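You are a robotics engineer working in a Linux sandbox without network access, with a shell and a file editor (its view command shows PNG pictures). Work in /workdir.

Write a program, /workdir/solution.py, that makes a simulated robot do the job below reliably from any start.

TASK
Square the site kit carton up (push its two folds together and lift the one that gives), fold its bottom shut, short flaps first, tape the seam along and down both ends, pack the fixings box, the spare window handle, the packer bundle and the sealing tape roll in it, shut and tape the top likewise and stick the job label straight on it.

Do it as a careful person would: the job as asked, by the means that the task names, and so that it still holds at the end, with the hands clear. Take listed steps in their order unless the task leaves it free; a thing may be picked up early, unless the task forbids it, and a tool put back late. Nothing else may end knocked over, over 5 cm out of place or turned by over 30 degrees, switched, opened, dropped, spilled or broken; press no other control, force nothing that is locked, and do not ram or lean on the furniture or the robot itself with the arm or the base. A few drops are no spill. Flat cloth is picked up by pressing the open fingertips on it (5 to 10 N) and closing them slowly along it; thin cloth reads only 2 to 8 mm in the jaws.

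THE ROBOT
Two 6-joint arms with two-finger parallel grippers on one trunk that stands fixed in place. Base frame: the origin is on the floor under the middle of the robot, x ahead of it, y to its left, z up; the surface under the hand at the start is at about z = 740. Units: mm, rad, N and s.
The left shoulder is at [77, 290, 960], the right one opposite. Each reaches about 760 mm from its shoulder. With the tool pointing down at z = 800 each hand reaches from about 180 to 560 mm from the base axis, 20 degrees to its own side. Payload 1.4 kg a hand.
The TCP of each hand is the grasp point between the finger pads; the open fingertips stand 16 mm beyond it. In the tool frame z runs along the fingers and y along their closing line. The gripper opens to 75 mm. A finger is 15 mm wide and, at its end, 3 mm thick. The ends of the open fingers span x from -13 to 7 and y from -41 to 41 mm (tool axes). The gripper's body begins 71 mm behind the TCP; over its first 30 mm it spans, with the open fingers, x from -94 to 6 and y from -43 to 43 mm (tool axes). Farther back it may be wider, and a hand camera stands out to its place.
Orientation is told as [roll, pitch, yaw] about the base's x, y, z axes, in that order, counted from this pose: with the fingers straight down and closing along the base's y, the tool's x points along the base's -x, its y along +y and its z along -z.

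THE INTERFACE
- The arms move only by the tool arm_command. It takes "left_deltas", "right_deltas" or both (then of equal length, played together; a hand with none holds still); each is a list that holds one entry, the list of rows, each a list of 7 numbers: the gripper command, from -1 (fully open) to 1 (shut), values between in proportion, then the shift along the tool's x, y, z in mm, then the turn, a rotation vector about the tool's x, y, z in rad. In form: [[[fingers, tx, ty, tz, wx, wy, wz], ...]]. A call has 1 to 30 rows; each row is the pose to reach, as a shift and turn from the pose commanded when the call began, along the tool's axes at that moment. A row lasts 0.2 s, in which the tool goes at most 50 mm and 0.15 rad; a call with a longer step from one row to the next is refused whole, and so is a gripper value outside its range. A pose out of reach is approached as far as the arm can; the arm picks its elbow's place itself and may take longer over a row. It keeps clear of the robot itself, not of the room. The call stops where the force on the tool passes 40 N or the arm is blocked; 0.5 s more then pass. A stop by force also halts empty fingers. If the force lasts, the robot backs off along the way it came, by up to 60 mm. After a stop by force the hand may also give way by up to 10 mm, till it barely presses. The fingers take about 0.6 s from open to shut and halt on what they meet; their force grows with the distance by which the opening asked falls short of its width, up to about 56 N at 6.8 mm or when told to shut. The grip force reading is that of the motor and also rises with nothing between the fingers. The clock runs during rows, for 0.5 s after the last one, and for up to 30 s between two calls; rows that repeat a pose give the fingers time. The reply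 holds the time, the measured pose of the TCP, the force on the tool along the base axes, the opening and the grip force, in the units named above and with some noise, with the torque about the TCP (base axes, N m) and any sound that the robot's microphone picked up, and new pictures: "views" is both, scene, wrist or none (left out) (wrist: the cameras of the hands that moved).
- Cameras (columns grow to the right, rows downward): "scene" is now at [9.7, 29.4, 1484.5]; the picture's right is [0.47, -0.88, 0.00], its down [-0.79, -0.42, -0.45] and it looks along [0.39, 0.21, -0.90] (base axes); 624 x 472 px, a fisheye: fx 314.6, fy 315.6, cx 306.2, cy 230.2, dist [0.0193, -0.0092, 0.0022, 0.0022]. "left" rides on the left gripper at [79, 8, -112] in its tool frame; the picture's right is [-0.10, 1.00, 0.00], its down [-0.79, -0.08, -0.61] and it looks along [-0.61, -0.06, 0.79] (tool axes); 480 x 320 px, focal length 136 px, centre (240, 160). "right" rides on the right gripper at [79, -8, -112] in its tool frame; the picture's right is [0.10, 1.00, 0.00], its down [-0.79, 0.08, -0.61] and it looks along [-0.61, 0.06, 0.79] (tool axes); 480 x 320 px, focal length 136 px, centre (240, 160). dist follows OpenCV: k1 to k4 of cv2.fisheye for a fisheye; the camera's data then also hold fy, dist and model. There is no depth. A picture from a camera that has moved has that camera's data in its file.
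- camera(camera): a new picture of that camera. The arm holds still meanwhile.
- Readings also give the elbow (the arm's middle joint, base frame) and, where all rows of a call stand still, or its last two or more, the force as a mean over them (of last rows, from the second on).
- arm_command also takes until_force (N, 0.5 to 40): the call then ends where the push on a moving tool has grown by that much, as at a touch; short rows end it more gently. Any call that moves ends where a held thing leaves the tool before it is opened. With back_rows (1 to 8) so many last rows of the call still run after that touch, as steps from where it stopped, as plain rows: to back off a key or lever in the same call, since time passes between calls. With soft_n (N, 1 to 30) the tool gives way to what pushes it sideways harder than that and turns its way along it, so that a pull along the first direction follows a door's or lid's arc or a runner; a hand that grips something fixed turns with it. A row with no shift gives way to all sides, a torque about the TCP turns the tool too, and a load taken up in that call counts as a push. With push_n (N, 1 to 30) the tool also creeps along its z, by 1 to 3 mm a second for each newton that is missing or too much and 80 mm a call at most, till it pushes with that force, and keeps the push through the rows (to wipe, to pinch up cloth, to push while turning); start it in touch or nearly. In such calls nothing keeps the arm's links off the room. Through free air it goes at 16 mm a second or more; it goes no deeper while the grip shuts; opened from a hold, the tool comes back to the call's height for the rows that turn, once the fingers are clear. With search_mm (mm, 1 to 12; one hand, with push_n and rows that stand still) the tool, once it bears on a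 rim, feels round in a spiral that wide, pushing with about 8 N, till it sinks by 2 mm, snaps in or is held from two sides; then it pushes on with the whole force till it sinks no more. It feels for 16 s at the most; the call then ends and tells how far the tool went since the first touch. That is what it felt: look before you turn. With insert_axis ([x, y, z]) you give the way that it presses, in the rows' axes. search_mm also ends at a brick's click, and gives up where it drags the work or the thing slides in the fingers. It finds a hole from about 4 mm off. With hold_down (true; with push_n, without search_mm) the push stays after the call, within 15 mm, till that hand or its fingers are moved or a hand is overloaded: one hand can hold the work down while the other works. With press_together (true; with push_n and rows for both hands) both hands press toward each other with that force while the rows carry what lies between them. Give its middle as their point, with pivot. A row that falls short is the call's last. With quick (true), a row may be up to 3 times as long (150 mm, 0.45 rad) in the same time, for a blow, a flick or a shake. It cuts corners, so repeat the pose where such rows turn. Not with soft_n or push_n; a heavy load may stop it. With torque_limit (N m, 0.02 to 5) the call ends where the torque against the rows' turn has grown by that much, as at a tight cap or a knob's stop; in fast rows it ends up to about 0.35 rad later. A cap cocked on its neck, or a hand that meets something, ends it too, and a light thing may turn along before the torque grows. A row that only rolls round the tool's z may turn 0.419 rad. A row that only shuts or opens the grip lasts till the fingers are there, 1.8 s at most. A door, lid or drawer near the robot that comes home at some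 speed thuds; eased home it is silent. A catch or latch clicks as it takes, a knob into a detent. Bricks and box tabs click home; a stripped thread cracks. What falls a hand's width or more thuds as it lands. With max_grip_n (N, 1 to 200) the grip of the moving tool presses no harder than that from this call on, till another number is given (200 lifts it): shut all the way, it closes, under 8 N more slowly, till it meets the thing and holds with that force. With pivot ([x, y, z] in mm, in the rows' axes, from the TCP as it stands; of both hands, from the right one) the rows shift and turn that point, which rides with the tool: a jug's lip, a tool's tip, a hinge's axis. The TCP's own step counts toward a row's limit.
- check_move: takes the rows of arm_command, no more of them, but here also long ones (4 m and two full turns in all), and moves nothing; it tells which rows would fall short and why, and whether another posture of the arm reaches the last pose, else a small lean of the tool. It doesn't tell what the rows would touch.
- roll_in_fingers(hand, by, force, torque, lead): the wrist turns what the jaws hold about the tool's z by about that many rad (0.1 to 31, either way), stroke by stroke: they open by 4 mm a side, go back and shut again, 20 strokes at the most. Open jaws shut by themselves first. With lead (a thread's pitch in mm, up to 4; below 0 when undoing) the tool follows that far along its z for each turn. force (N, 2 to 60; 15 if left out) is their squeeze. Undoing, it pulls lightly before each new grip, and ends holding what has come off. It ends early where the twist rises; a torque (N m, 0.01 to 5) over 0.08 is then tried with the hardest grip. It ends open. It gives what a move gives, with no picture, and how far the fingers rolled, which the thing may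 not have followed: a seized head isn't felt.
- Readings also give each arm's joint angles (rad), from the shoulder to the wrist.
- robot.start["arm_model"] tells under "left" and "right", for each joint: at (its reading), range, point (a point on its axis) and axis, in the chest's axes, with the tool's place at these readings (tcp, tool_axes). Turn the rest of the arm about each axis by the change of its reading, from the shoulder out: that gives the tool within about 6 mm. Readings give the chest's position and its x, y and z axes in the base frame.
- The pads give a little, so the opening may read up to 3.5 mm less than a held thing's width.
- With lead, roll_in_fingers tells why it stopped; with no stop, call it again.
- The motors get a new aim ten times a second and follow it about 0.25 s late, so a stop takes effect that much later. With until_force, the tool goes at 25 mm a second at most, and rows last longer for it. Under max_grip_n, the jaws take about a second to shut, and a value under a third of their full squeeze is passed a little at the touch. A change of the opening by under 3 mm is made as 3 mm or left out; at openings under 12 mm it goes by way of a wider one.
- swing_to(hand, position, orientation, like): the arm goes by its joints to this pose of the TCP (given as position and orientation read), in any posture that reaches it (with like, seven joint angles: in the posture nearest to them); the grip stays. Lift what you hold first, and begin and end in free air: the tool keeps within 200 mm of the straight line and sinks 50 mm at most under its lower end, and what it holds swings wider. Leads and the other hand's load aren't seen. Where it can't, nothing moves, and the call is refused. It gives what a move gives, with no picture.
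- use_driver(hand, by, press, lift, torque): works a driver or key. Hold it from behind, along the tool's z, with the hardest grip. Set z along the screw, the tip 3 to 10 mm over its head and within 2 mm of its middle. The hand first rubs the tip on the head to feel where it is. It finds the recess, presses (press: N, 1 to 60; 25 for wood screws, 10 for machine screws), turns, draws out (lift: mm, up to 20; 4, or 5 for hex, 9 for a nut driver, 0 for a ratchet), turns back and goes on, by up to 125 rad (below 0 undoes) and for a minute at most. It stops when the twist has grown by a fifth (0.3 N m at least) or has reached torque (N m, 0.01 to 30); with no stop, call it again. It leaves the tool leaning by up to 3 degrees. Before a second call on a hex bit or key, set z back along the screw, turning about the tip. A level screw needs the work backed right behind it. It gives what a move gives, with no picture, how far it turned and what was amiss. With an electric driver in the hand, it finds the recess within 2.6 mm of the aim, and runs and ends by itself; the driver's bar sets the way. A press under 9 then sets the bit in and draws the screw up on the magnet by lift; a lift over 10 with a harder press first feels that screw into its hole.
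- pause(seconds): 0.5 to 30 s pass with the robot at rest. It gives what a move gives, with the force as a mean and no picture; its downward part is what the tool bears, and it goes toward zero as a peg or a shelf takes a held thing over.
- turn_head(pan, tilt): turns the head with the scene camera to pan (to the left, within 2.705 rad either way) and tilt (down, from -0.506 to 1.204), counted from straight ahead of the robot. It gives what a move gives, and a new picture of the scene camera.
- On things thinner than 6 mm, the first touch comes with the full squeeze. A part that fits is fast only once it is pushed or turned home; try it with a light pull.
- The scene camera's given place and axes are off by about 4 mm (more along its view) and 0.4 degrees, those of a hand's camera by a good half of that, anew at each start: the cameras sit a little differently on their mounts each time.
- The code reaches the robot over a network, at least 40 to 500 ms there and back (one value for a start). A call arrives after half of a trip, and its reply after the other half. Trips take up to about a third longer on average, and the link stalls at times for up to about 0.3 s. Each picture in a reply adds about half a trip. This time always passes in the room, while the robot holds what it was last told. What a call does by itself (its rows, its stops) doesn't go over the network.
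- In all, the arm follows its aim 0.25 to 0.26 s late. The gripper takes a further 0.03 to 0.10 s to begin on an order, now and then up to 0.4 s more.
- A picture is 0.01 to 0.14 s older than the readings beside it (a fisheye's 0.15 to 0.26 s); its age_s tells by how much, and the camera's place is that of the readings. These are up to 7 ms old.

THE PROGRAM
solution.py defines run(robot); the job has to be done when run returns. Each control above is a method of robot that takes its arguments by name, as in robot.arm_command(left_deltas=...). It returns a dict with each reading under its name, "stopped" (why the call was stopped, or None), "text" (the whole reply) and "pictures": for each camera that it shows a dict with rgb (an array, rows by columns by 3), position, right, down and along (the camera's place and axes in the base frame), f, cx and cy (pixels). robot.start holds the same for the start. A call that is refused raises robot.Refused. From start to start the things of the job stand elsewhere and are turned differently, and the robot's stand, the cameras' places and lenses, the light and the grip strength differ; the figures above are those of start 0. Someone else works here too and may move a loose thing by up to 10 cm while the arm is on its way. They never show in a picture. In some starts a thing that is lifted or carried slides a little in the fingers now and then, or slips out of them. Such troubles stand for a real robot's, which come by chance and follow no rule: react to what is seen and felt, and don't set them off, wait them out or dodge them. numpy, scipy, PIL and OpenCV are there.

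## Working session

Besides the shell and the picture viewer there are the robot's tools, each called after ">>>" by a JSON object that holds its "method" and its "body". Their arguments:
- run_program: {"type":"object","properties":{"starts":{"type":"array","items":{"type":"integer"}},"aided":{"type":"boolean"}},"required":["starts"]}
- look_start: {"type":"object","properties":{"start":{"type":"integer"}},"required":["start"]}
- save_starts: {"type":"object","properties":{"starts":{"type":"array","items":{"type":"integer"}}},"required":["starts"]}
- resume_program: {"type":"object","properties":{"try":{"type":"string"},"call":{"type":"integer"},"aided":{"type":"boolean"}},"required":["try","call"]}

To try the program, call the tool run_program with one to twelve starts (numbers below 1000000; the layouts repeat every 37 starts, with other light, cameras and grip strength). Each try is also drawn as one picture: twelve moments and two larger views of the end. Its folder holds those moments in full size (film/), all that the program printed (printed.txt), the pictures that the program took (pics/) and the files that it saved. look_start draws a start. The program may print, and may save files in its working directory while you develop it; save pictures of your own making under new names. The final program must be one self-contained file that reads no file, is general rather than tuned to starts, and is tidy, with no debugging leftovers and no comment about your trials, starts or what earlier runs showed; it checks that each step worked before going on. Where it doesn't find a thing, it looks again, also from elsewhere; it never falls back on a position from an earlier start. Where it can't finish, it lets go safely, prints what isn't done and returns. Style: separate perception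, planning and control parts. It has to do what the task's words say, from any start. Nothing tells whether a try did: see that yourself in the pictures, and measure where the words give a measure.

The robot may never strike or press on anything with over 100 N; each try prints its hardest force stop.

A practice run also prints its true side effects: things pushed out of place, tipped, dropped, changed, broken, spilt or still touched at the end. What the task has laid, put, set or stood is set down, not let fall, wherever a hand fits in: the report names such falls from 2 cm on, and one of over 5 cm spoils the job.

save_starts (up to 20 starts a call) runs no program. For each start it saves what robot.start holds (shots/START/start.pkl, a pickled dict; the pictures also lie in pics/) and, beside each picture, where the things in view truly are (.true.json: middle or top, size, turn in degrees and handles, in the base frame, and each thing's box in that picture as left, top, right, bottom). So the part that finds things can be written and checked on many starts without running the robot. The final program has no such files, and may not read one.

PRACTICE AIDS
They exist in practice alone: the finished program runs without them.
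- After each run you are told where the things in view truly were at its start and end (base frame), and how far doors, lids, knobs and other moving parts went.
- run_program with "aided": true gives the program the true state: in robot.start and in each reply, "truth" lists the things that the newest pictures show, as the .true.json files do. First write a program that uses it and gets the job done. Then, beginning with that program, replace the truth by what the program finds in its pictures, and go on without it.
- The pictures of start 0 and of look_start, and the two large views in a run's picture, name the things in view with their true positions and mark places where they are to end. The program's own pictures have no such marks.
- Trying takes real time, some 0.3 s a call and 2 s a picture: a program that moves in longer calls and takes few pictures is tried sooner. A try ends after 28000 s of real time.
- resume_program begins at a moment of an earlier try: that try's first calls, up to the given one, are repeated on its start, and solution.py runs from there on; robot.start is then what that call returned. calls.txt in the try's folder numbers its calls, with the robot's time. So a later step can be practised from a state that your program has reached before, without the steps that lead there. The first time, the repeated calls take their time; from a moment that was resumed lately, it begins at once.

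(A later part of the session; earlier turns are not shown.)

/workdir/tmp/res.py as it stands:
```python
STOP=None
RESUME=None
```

View /workdir/tmp/m.png

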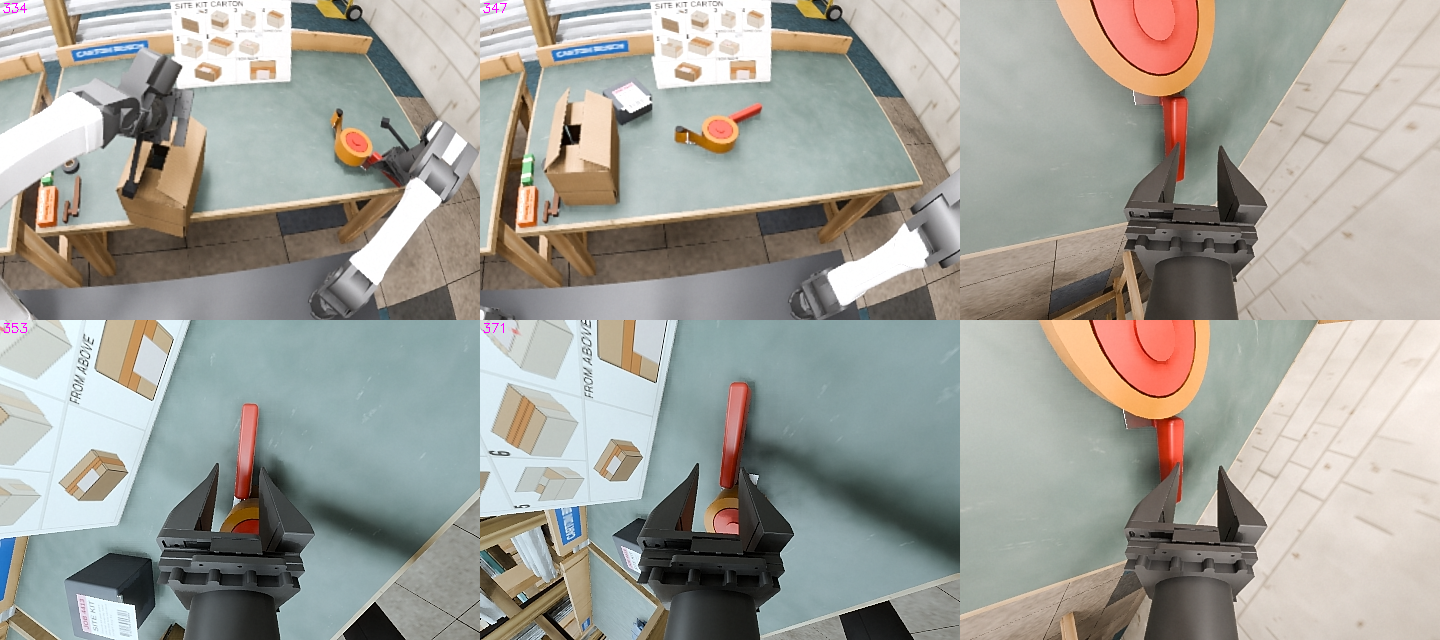

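```bash
cd /workdir && ls && wc -l prog/* && cat build.sh
```

```text
__pycache__
build.sh
dry.py
exp.py
exp_gunpick.py
exp_sq.py
exp_tape1.py
exp_tape2.py
exp_tape3.py
exp_turn.py
mk.sh
mont.py
n.sh
pics
prog
runs
sheet.py
shots
solution.py
src
start0
tmp
tools_mont.py
tools_tab.py
    36 prog/00_head.py
   158 prog/10_geometry.py
   156 prog/20_arm.py
   151 prog/30_things.py
   428 prog/40_camera.py
   310 prog/45_moves.py
   538 prog/50_plan.py
   255 prog/60_control.py
   276 prog/65_skills.py
   451 prog/70_job.py
    64 prog/90_dev.py
    32 prog/95_exp.py
  2855 total
#!/bin/sh
# build.sh final | build.sh dev [STOP [RUN CK]]
if [ "$1" = final ]; then cat prog/[0-8]*.py > solution.py; exit; fi
python3 - "$@" <<'P' > tmp/res.py
import sys,glob,pickle
print('STOP=%s'%(sys.argv[2] if len(sys.argv)>2 else None))
if len(sys.argv)>4:
    r=sorted(glob.glob('runs/%s*'%sys.argv[3]))[-1]; b=open(r+'/ck_%s.pkl'%sys.argv[4],'rb').read()
    print('RESUME=%r'%b); print(r,'call',pickle.loads(b)['n'],file=sys.stderr)
else: print('RESUME=None')
P
cat prog/[0-9]*.py tmp/res.py > solution.py; python3 -m py_compile solution.py
```

```bash
cd /workdir && cat prog/60_control.py
```

```text
# --------------------------------------------------------------------------------------
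# Control
# --------------------------------------------------------------------------------------

Load = namedtuple("Load", "weight centre balls")  # what a hand carries, in its tool's axes
NOTHING = Load(0.0, np.zeros(3), np.zeros((0, 4)))
Shortfall = namedtuple("Shortfall", "row why mm rad")


def expect(holds, complaint):
    if not holds:
        raise Trouble(complaint)


def paced(start, goal, step, turn):
    """Rows that take the hands from some poses to others, in steps and turns no longer than these."""
    count = math.ceil(max(max(np.linalg.norm(goal[hand].p - start[hand].p) / step,
                              np.linalg.norm(turn_between(start[hand].R, goal[hand].R)) / turn, 1)
                          for hand in goal))
    return [{hand: blend(start[hand], goal[hand], n / count) for hand in goal} for n in range(1, count + 1)]


def shortfalls(reply):
    found = {hand: re.search(r"row (\d+): ([^;]*); short by ([\d.]+) mm and ([\d.]+) rad", str(reply[key]))
             for hand in SIDE for key in reply if f"{hand} hand out of reach" in key}
    return {hand: Shortfall(int(match[1]), match[2], float(match[3]), float(match[4]))
            for hand, match in found.items() if match}


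def stopped_at(start, goal, short):
    """Where a hand is left on its way from one row to the next."""
    whole = np.linalg.norm(goal.p - start.p) + 200 * np.linalg.norm(turn_between(start.R, goal.R))
    return blend(goal, start, min(1.0, (short.mm + 200 * short.rad) / max(whole, 1.0)))


class Arms:
    """Moves the hands to true poses, making up for their errors and for their softness."""

    def __init__(self, robot):
        self.robot = robot
        self.reply = robot.start
        self.calibration = {hand: Calibration.of(np.zeros(15)) for hand in SIDE}
        self.told = {hand: self.read(hand) for hand in SIDE}
        self.asked = {hand: min(self.opening(hand), WIDE_OPEN) for hand in SIDE}
        self.load = dict.fromkeys(SIDE, NOTHING)
        self.trim = {hand: np.zeros(3) for hand in SIDE}
        self.unsure = set(SIDE)  # hands whose commanded pose is not known exactly
        self.heard = ""

    def read(self, hand):
        turn = Rotation.from_euler("xyz", self.reply[hand + "_orientation"]).as_matrix()
        return Pose(np.array(self.reply[hand + "_position"], float), turn @ TOOL_DOWN)

    def opening(self, hand):
        return float(self.reply[hand + "_opening"])

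    def joints(self, hand):
        return inverse(hand, self.read(hand))

    def pose(self, hand):
        return self.calibration[hand].tool(hand, self.joints(hand))

    def tip(self, hand):
        return point(self.pose(hand), *FINGERTIP)

    def on_tool(self, hand):
        return np.vstack([self.load[hand].balls, hand_balls(max(self.opening(hand), 0.0))])

    def balls(self, hand):
        return arm_balls(hand, inverse(hand, self.pose(hand)), self.on_tool(hand))

    def sag(self, hand, pose):
        weight, centre, _ = self.load[hand]
        return give(hand, inverse(hand, pose), point(pose, *centre)) @ (weight * UP)

    def felt(self, hand, at):
        """The force that the tool puts on something at a point, from how its joints give way."""
        pose = self.pose(hand)
        bent = inverse(hand, self.told[hand]) - self.joints(hand) - self.sag(hand, pose)
        return np.linalg.lstsq(give(hand, inverse(hand, pose), at) / FRICTION[:, None],
                               bent / FRICTION, rcond=None)[0]

    def order(self, hand, aim):
        """The pose to command for an aim. If it lay too far off, the arm would count as blocked."""
        q = self.calibration[hand].readings(hand, Pose(aim.pose.p + self.trim[hand], aim.pose.R))
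        bend = give(hand, inverse(hand, aim.pose), aim.point) @ aim.force
        lag = np.linalg.norm(forward(hand, q + bend).p - forward(hand, q).p)
        bend *= min(1.0, (45 + 4.2 * np.linalg.norm(aim.force)) / max(lag, 1.0))
        return forward(hand, within_limits(q + self.sag(hand, aim.pose) + bend))

    def row(self, hand, pose):
        p, R = self.told[hand]
        return [1 - 2 * self.asked[hand] / WIDE_OPEN, *(R.T @ (pose.p - p)).tolist(),
                *turn_between(R, pose.R).tolist()]

    def play(self, rows, **options):
        """A row that falls short ends its call. If that is by little, the rest are played on."""
        while rows:
            rows = [dict(self.told), *paced(self.told, rows[0], 48.0, 0.145), *rows[1:]]
            self.reply = self.robot.arm_command(**options, **{
                hand + "_deltas": [[self.row(hand, row[hand]) for row in rows[1:31]]] for hand in rows[1]})
            self.heard += " " + str(self.reply.get("heard") or "")
            if self.reply["stopped"]:
                self.told, self.unsure = {hand: self.read(hand) for hand in SIDE}, set(SIDE)
                raise Trouble(self.reply["stopped"])
            shorts = shortfalls(self.reply)
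            last = min((short.row for short in shorts.values()), default=len(rows[1:31]))
            self.told.update(rows[last])
            for hand, short in shorts.items():
                note('short',hand,short)
                self.told[hand] = stopped_at(rows[last - 1][hand], rows[last][hand], short)
                self.unsure.add(hand)
            for hand, short in shorts.items():
                expect(short.mm < 20 and short.rad < 0.1, f"the {hand} hand falls short ({short.why})")
            rows = rows[last + 1:]

    def move(self, step=20.0, turn=0.1, stay=0, **paths):
        """Takes each hand through its list of aims, in straight lines and in step with the other."""
        last, rows = self.told, []
        for k in range(max(len(path) for path in paths.values())):
            goal = {hand: self.order(hand, path[min(k, len(path) - 1)]) for hand, path in paths.items()}
            rows += [{hand: reachable(hand, pose) for hand, pose in row.items()}
                     for row in paced(last, goal, step, turn)]
            last = goal
        self.play(rows + rows[-1:] * stay)

    def reached(self, hand, aim):
        """Where the point of the tool is that the aim is about."""
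        return point(self.pose(hand), *aim.pose.R.T @ (aim.point - aim.pose.p))

    def settle(self, hand, aim, tries=4, tolerance=1.5, against=None, step=6.0):
        """Goes to an aim and trims out what friction leaves, but not along the way it pushes."""
        against = unit(aim.force) if aim.force.any() else against
        for _ in range(tries):
            self.move(step, 0.05, 1, **{hand: [aim]})
            miss = aim.point - self.reached(hand, aim)
            if against is not None:
                miss -= (miss @ against) * against
            if np.linalg.norm(miss) < tolerance:
                break
            self.trim[hand] = np.clip(self.trim[hand] + np.clip(0.6 * miss, -6, 6), -25, 25)
        return self.reached(hand, aim)

    def feel(self, hand, aim, way, far, step=4.0):
        """Steps from an aim along a way until the tool no longer follows; gives where that is."""
        last, slow = None, 0
        for distance in np.arange(8, far + 16, step):
            here = self.settle(hand, aim.shifted(distance * way), 1, 0.0, way)
            slow = slow + 1 if last is not None and (here - last) @ way < 0.3 * step else 0
            if slow == 2:
                return here
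            last = here
        raise Trouble(f"the {hand} hand feels nothing where it should")

    def wait(self, seconds):
        self.reply = self.robot.pause(seconds=seconds)

    def relax(self):
        """Stops pushing."""
        for hand in SIDE:
            self.trim[hand] = np.zeros(3)
        self.move(8.0, **{hand: [Aim(self.pose(hand))] for hand in SIDE})

    def fingers(self, force=200.0, **openings):
        if any(abs(self.asked[hand] - opening) > 1 for hand, opening in openings.items()):
            self.asked.update(openings)
            self.play([{hand: self.told[hand] for hand in openings}] * 7, max_grip_n=force)

    def travel(self, hand, goal, boxes):
        """Goes by the joints to a pose, keeping clear of the boxes and of the other arm."""
        self.trim[hand] = np.zeros(3)
        if hand in self.unsure:
            with contextlib.suppress(self.robot.Refused):
                self.swing(hand, self.pose(hand))
        here = within_limits(inverse(hand, self.pose(hand)))
        way = route(hand, here, within_limits(inverse(hand, goal)), self.on_tool(hand), boxes,
                    self.balls(OTHER[hand]))
        if way is None:
            raise Trouble(f"the {hand} hand finds no free way")
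        path = []
        for q in way:
            count = int(np.abs(q - here).max() / 0.11) + 2
            shares = [*np.linspace(0, 1, count + 1)[1:-1], 1 - 0.4 / count, 1]
            path += [Aim(forward(hand, here + (q - here) * share)) for share in shares]
            here = q
        self.move(25.0 if self.load[hand].weight else 45.0, 0.14, 1, **{hand: path})

    def swing(self, hand, goal):
        """Lets the robot find the way, which also makes the commanded pose known exactly."""
        pose = self.order(hand, Aim(goal))
        self.reply = self.robot.swing_to(
            hand=hand, position=pose.p.tolist(), like=np.insert(inverse(hand, pose), 2, 0.0).tolist(),
            orientation=Rotation.from_matrix(pose.R @ TOOL_DOWN).as_euler("xyz").tolist())
        self.told[hand] = pose
        self.unsure.discard(hand)

    def at_rest(self, hand):
        return np.linalg.norm(self.pose(hand).p - resting(hand).p) < 40

    def rest(self, boxes, hands=tuple(SIDE)):
        for hand in hands:
            if not self.at_rest(hand):
                self.travel(hand, resting(hand), boxes)


class Eyes:
    """Takes pictures, with the cameras' places set right."""

    AHEAD = -0.12

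    def __init__(self, robot, arms):
        self.robot, self.arms = robot, arms
        self.tints, self.pan, self.head_error, self.bench = {}, None, BASE, None

    def take(self, name):
        data = self.robot.camera(camera=name)["pictures"][name]
        camera = Camera.of(data)
        balls = np.vstack([self.arms.balls(hand) for hand in SIDE])
        given = camera.pose
        if name in SIDE:
            camera.pose = compose(compose(self.arms.pose(name), seen_from(self.arms.read(name), given)),
                                  self.arms.calibration[name].mount)
        away = np.linalg.norm(balls[:, :3] - camera.pose.p, axis=1) > balls[:, 3] + 60
        picture = Picture(data["rgb"], camera, balls[away], self.tints.get(name), self.bench)
        self.tints[name] = picture.tint
        return picture, given

    def wrist(self, hand):
        return self.take(hand)[0]

    def sighting(self, hand):
        picture, given = self.take(hand)
        return picture, self.arms.joints(hand), seen_from(self.arms.read(hand), given)

    def head(self, pan=AHEAD):
        if pan != self.pan:
            self.robot.turn_head(pan=pan, tilt=1.05)
            self.pan = pan
        picture, given = self.take("scene")
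        picture.camera = picture.camera.at(compose(given, self.head_error))
        return picture

    def find_bench(self):
        """Finds the bench, and by it the head camera's error."""
        self.head_error, self.bench = BASE, None
        for pan in (self.AHEAD, -0.5, 0.3):
            picture = self.head(pan)
            given = picture.camera.pose
            bench, fit = fit_bench(picture)
            if fits(fit):
                self.head_error, self.bench = seen_from(given, picture.camera.pose), bench
                return bench
        raise Trouble("the bench is not seen")
```

```bash
cd /workdir && cat prog/65_skills.py
```

```text
class Skills:
    """The motions that touch things. Each begins with the hands at its first aims, in free air."""

    def __init__(self, arms):
        self.arms = arms

    def miss(self, paths):
        """How far the worse hand is from the end of its path."""
        return max(np.linalg.norm(self.arms.reached(hand, path[-1]) - path[-1].point)
                   for hand, path in paths.items())

    def follow(self, paths, step=6.0, stay=0):
        self.arms.move(step, 0.06, stay, **paths)
        note('follow',{h:(self.arms.reached(h,p[-1])-p[-1].point).round().tolist() for h,p in paths.items()})
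        return self.miss(paths)

    def grip(self, hand, thing, grasp):
        arms, grip, pose = self.arms, GRIPS[thing.kind], compose(thing.frame, grasp)
        for height in (50, 43, 36, 22, 10):
            arms.settle(hand, Aim(raised(pose, height)), 1, 0.0, step=8)
        arms.settle(hand, Aim(pose), 2)
        arms.fingers(grip.force, **{hand: 0.0})
        note('grip',thing.kind.name,arms.opening(hand),arms.pose(hand).p-pose.p)
        expect(-6 < arms.opening(hand) - grip.width < 12, f"the {thing.kind.name} is not in the jaws")
        middle = seen_from(grasp, Pose(np.array([15.0 * (thing.kind is GUN), 0, 15]), np.eye(3))).p
        arms.load[hand] = Load(grip.weight, middle, carried(thing, grasp))

    def lift(self, hand, height):
        pose = self.arms.pose(hand)
        self.arms.move(6.0, stay=1, **{hand: [Aim(raised(pose, 15))]})
        self.arms.move(12.0, stay=1, **{hand: [Aim(raised(pose, height))]})

    def lower(self, hand, pose, height):
        """Lowers a held thing to a pose and hands its weight over. Gives how far it stays above."""
        arms, load = self.arms, self.arms.load[hand]
        arms.settle(hand, Aim(above(pose, height)), 3)
        arms.trim[hand][2] = 0.0
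        arms.settle(hand, Aim(raised(pose, 12)), 2, step=10, against=UP)
        arms.load[hand] = load._replace(weight=0.0)
        for down in (1, 3, 6):
            left = arms.settle(hand, Aim(pose, -down * UP), 1, step=4)[2] - pose.p[2]
            if left < 3:
                break
        arms.load[hand] = load
        return left

    def set_down(self, hand, pose, height, aside=(0, 0, 0)):
        """From a height above the pose, and a step aside each time that something is in the way."""
        arms = self.arms
        for n, leeway in enumerate((14, 14, 44)):
            place = Pose(pose.p + n * np.array(aside), pose.R)
            if self.lower(hand, place, height) < leeway:
                break
            note('caught',arms.pose(hand).p-pose.p)
        else:
            arms.move(10.0, **{hand: [Aim(above(place, height))]})
            raise Trouble(f"what the {hand} hand holds does not go down")
        note('set',arms.opening(hand),arms.pose(hand).p-pose.p)
        arms.fingers(**{hand: arms.opening(hand) + (8 if height > HOVER else 18)})
        arms.load[hand] = NOTHING
        arms.move(10.0, **{hand: [Aim(above(place, height))]})

    def drag(self, drag):
        def paths(spots, up=0.0, down=0.0):
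            return {press.hand: [pressing_on(press, spot, up, down) for spot in spots] for press in drag.presses}

        start, down = drag.thing.spot, 7.0 if drag.thing.kind is LYING else 4.0
        self.follow(paths([start], 6))
        self.follow(paths([start], 0, down), stay=1)
        self.follow(paths([between(start, drag.spot, share) for share in np.linspace(0, 1, 9)], 0, down), 8)
        for _ in range(2):
            for hand, (aim,) in paths([drag.spot]).items():
                self.arms.trim[hand] += np.clip(aim.point - self.arms.reached(hand, aim), -15, 15) * (1, 1, 0)
            self.follow(paths([drag.spot], 0, down), stay=1)
        self.arms.trim = {hand: np.zeros(3) for hand in SIDE}
        self.follow(paths([drag.spot], 0, down))
        self.follow(paths([drag.spot], 40), 10)

    def push_folds_together(self, frame):
        """Gives the places, in the flat carton's frame, where the fingertips meet its folds."""
        def tips():
            return {hand: seen_from(frame, Pose(self.arms.tip(hand), frame.R)).p for hand in SIDE}

        def at(places, out, push, down):
            return {hand: [at_fold(hand, frame, places[hand] - SIDE[hand] * out * X, push, down)] for hand in SIDE}

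        self.follow(at({hand: fold + 2 * UP for hand, fold in FLAT_FOLDS.items()}, 18, 0, 3), 8)
        self.follow(at({hand: FLAT_FOLDS[hand] + tip * UP for hand, tip in tips().items()}, -10, 3, 3), 4)
        met = tips()
        note('folds',met)
        expect(abs(met["right"][0] - met["left"][0] - LENGTH - WIDTH - 8) < 22, "the fingertips miss the folds")
        self.follow({hand: [opening_up(hand, frame, met[hand], 0)] for hand in SIDE}, 5)
        return tips()

    def open_up(self, lying):
        """Lifts the fold that gives, and takes it past square because the card springs back."""
        frame, angle = lying.frame, lying.angles[0]
        starts = self.push_folds_together(frame) if angle < 12 else FLAT_FOLDS
        for first, last in itertools.pairwise([0 if angle < 12 else angle, *(a for a in (60, 100, 143) if a > angle)]):
            self.follow(both(lambda hand, angle: opening_up(hand, frame, starts[hand], angle),
                             np.linspace(first, last, 12)))
        self.arms.wait(8)
        back = [opening_up("right", frame, starts["right"], angle) for angle in (130, 110, 100)]
        self.follow({"right": back[:2] + [Aim(raised(back[2].pose, 55))]}, 10)

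    def pinch_flap(self, hand, before, at):
        for aim in (before, at):
            self.arms.settle(hand, Aim(aim.pose), 3)
        self.arms.fingers(25.0, **{hand: 0.0})
        note('pinch',self.arms.opening(hand))
        expect(1 < self.arms.opening(hand) < 15, "the flap is not in the jaws")

    def crease(self, crease, carton, start):
        def path(angles, down):
            return {crease.hand: [creasing(crease, carton, angle, 0, down) for angle in angles]}

        self.pinch_flap(crease.hand, creasing(crease, carton, start, 50), creasing(crease, carton, start))
        self.follow(path([start], 6), 4, 1)
        self.follow(path(np.linspace(start, CREASED, 9), 6), 4, 5)
        self.follow(path(np.linspace(CREASED, CREASE_REST, 5), 4), 5)
        self.follow(path([CREASE_REST], 0), 5)
        self.arms.fingers(**{crease.hand: 40.0})
        self.follow({crease.hand: [creasing(crease, carton, CREASE_REST, 60)]}, 8)

    def move_by_the_flap(self, hold):
        self.pinch_flap("left", by_the_flap(hold, 0, 50), by_the_flap(hold, 0))
        self.follow({"left": [by_the_flap(hold, share, 0, CARTON_WEIGHT * min(1, 5 * share, 10 - 10 * share))
                              for share in np.linspace(0, 1, 21)]}, 8, 2)
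        self.arms.fingers(left=40.0)
        self.follow({"left": [by_the_flap(hold, 1, 60)]}, 8)

    def shift(self, hold):
        """Takes the carton between the fingertips and sets it down where the hold ends."""
        def spread():
            return np.linalg.norm(self.arms.tip("left") - self.arms.tip("right")) - 2 * hold.half

        self.follow(both(lambda hand, force: swinging(hand, hold, 0, force), (0, SQUEEZE)), 5, 1)
        for first, last in ((0, 0.3), (0.3, 0.7), (0.7, 1)):
            note('spread',spread())
            expect(abs(spread()) < 25, "the carton is not between the fingertips")
            self.follow(both(lambda hand, share: swinging(hand, hold, share, SQUEEZE),
                             np.linspace(first, last, 7)), 8, 2 * (last > 0.5))
        self.follow({hand: [swinging(hand, hold, 1), beside(hand, hold, True)] for hand in SIDE})

    def bend_flaps(self, on_flap, carton, angles, seconds):
        """Takes a pair of flaps through some angles, each hand pushing as hard as its flap needs,
        and keeps them so while the creases set. Tells whether they went all the way."""
        def lag(hand, angle):
            aim, off = on_flap(hand, carton, angle), on_flap(hand, carton, angle, gap=1.0)
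            return (aim.point - self.arms.reached(hand, aim)) @ (aim.point - off.point)

        pushes, back = dict.fromkeys(SIDE, 2.5), []
        for angle in angles:
            for _ in range(6):
                self.follow({hand: [on_flap(hand, carton, angle, pushes[hand])] for hand in SIDE}, 4, 1)
                note('bend',angle,np.array(list(pushes.values())),np.array([lag(h,angle) for h in SIDE]))
                for hand in SIDE:
                    pushes[hand] = np.clip(pushes[hand] + np.clip(lag(hand, angle) / 7, -1.5, 1.5), 1.5, 10)
                if max(lag(hand, angle) for hand in SIDE) < 5:
                    break
            back.insert(0, angle - 10)
            astray = self.miss(both(lambda hand, angle: on_flap(hand, carton, angle), [angle])) > 24
            if astray:
                break
        else:
            self.arms.wait(seconds)
        self.follow(both(lambda hand, angle: on_flap(hand, carton, angle, gap=18),
                         [angle for angle in back if angle > 0.25 * back[0]] or [0]), 8)
        return not astray

    def hold_shut(self, carton, hold):
        self.follow({"left": [hold(carton, 20, 4), hold(carton, 0, 18)]}, stay=1)
        return self.arms.reached("left", hold(carton))[2] - hold(carton).point[2]

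    def peel_label(self, pinch, frame):
        for back in (35, 0):
            self.arms.settle(pinch.hand, pinching(pinch, frame, *LABEL_PEEL[0], back=back), 3)
        self.arms.fingers(**{pinch.hand: 0.0})
        self.follow({pinch.hand: [pinching(pinch, frame, *way) for way in LABEL_PEEL]}, 4)

    def press_label(self, hand, carton, label, x):
        """From above and in one spot, because wiping would drag the carton."""
        self.follow({hand: [on_label(hand, carton, label, x, 22)]}, 10, 1)
        self.follow({hand: [on_label(hand, carton, label, x, 0, 6)]}, stay=2)

    def let_label_go(self, pinch, target):
        self.arms.fingers(**{pinch.hand: 8.0})
        self.follow({pinch.hand: [pinching(pinch, target, *LABEL_LAY[-1], back=55)]}, 3)


class Taping:
    """Runs the gun's roller over a carton. Where its faces are is felt with the gun itself."""

    END, TOP = TO_END + ROLLER_RADIUS, CARD + ROLLER_RADIUS  # where the roller's middle runs
    PRESS = 7.0

    def __init__(self, arms, carton):
        self.arms, self.carton = arms, carton
        self.error = np.zeros(3)

    def aim(self, x, y, z, slope, force=NO_FORCE):
        return with_roller(self.carton, self.error + (x, y, self.TOP + z), slope, force)

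    def go(self, x, z, slope, force=NO_FORCE, y=0.0, tries=1):
        aim = self.aim(x, y, z, slope, force)
        here = self.arms.settle("right", aim, tries, 2.0 if tries > 1 else 0.0)
        note('tape',np.array([x,y,z,slope]),force,'miss',rim(self.carton).R.T@(here-aim.point),'F',rim(self.carton).R.T@self.arms.felt('right',here),self.arms.reply.get('heard') or '')

    def feel(self, x, z, slope, way, y=0.0, gap=20.0):
        """Finds the face that the roller should meet at a place, coming along a way."""
        start, R = np.array([x, y, z]) - gap * way, rim(self.carton).R
        self.go(start[0], start[2], slope, y=start[1], tries=3)
        met = self.arms.feel("right", self.aim(*start, slope), R @ way, gap + 25)
        error = (met - self.aim(x, y, z, slope).point) @ R @ way
        note('felt',way,error)
        self.error += error * way

    def lean(self, x, z, slope, way, forces):
        for force in forces:
            self.go(x, z, slope, force * way)

    def find_carton(self):
        side = -TO_SIDE - ROLLER[2]
        self.feel(80, -40, 85, Y, side, 25)
        self.error -= 2 * Y
        self.go(80, -40, 85, y=side - 20)
        self.go(80, 30, 85, y=side - 20)
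        self.feel(85, 0, 85, -UP)
        self.go(85, 15, 85)
        self.go(self.END + 25, 15, 85)
        self.feel(self.END, -60, 88, -X, gap=25)

    def up_the_far_end(self):
        for press in (self.PRESS, self.PRESS + 2):
            self.arms.heard = ""
            self.lean(self.END, -60, 88, -X, (2, 4.5, press))
            for z in (-50, -40, -32, -25, -20):
                self.go(self.END, z, 88, -press * X)
            self.lean(self.END, -20, 88, -X, (3, 0))
            if "rip" in self.arms.heard:
                break
            self.go(self.END + 12, -60, 88, tries=2)
        else:
            raise Trouble("the tape does not take hold")
        self.go(self.END + 4, 4, 86)
        self.go(self.END - 20, 4, 85, tries=4)
        self.lean(self.END - 20, 0, 85, -UP, (2, 4.5, self.PRESS))
        self.along_the_seam((32, 48))

    def along_the_seam(self, distances=(70, 95, 120, 145, 170, 195, 212, 223, 229)):
        for distance in distances:
            self.go(self.END - distance, 0, seam_slope(self.END - distance), -self.PRESS * UP)

    def down_the_near_end(self):
        x, slope = self.END - 229, seam_slope(-self.END)
        self.error[2] += self.arms.reached("right", self.aim(x, 0, 0, slope))[2] - self.aim(x, 0, 0, slope).point[2]
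        self.lean(x, 0, slope, -UP, (3, 0))
        self.go(-self.END - 11, 2, slope)
        self.feel(-self.END, -20, slope, X)
        self.lean(-self.END, -21, slope, X, (1.5, 3, 5, self.PRESS))
        for z in (-30, -40, -50, -60):
            self.go(-self.END, z, slope, self.PRESS * X)

    def cut(self):
        """Tilts the blade into the tape."""
        self.arms.heard = ""
        for slope in range(48, 74, 5):
            self.go(-self.END, -60, slope, 5 * X)
            if "snap" in self.arms.heard:
                break
        self.lean(-self.END, -60, slope, X, (2, 0))
        self.go(-self.END - 30, -50, 50)
        self.go(-self.END - 30, -50, 50, y=-70)
        return "snap" in self.arms.heard
```

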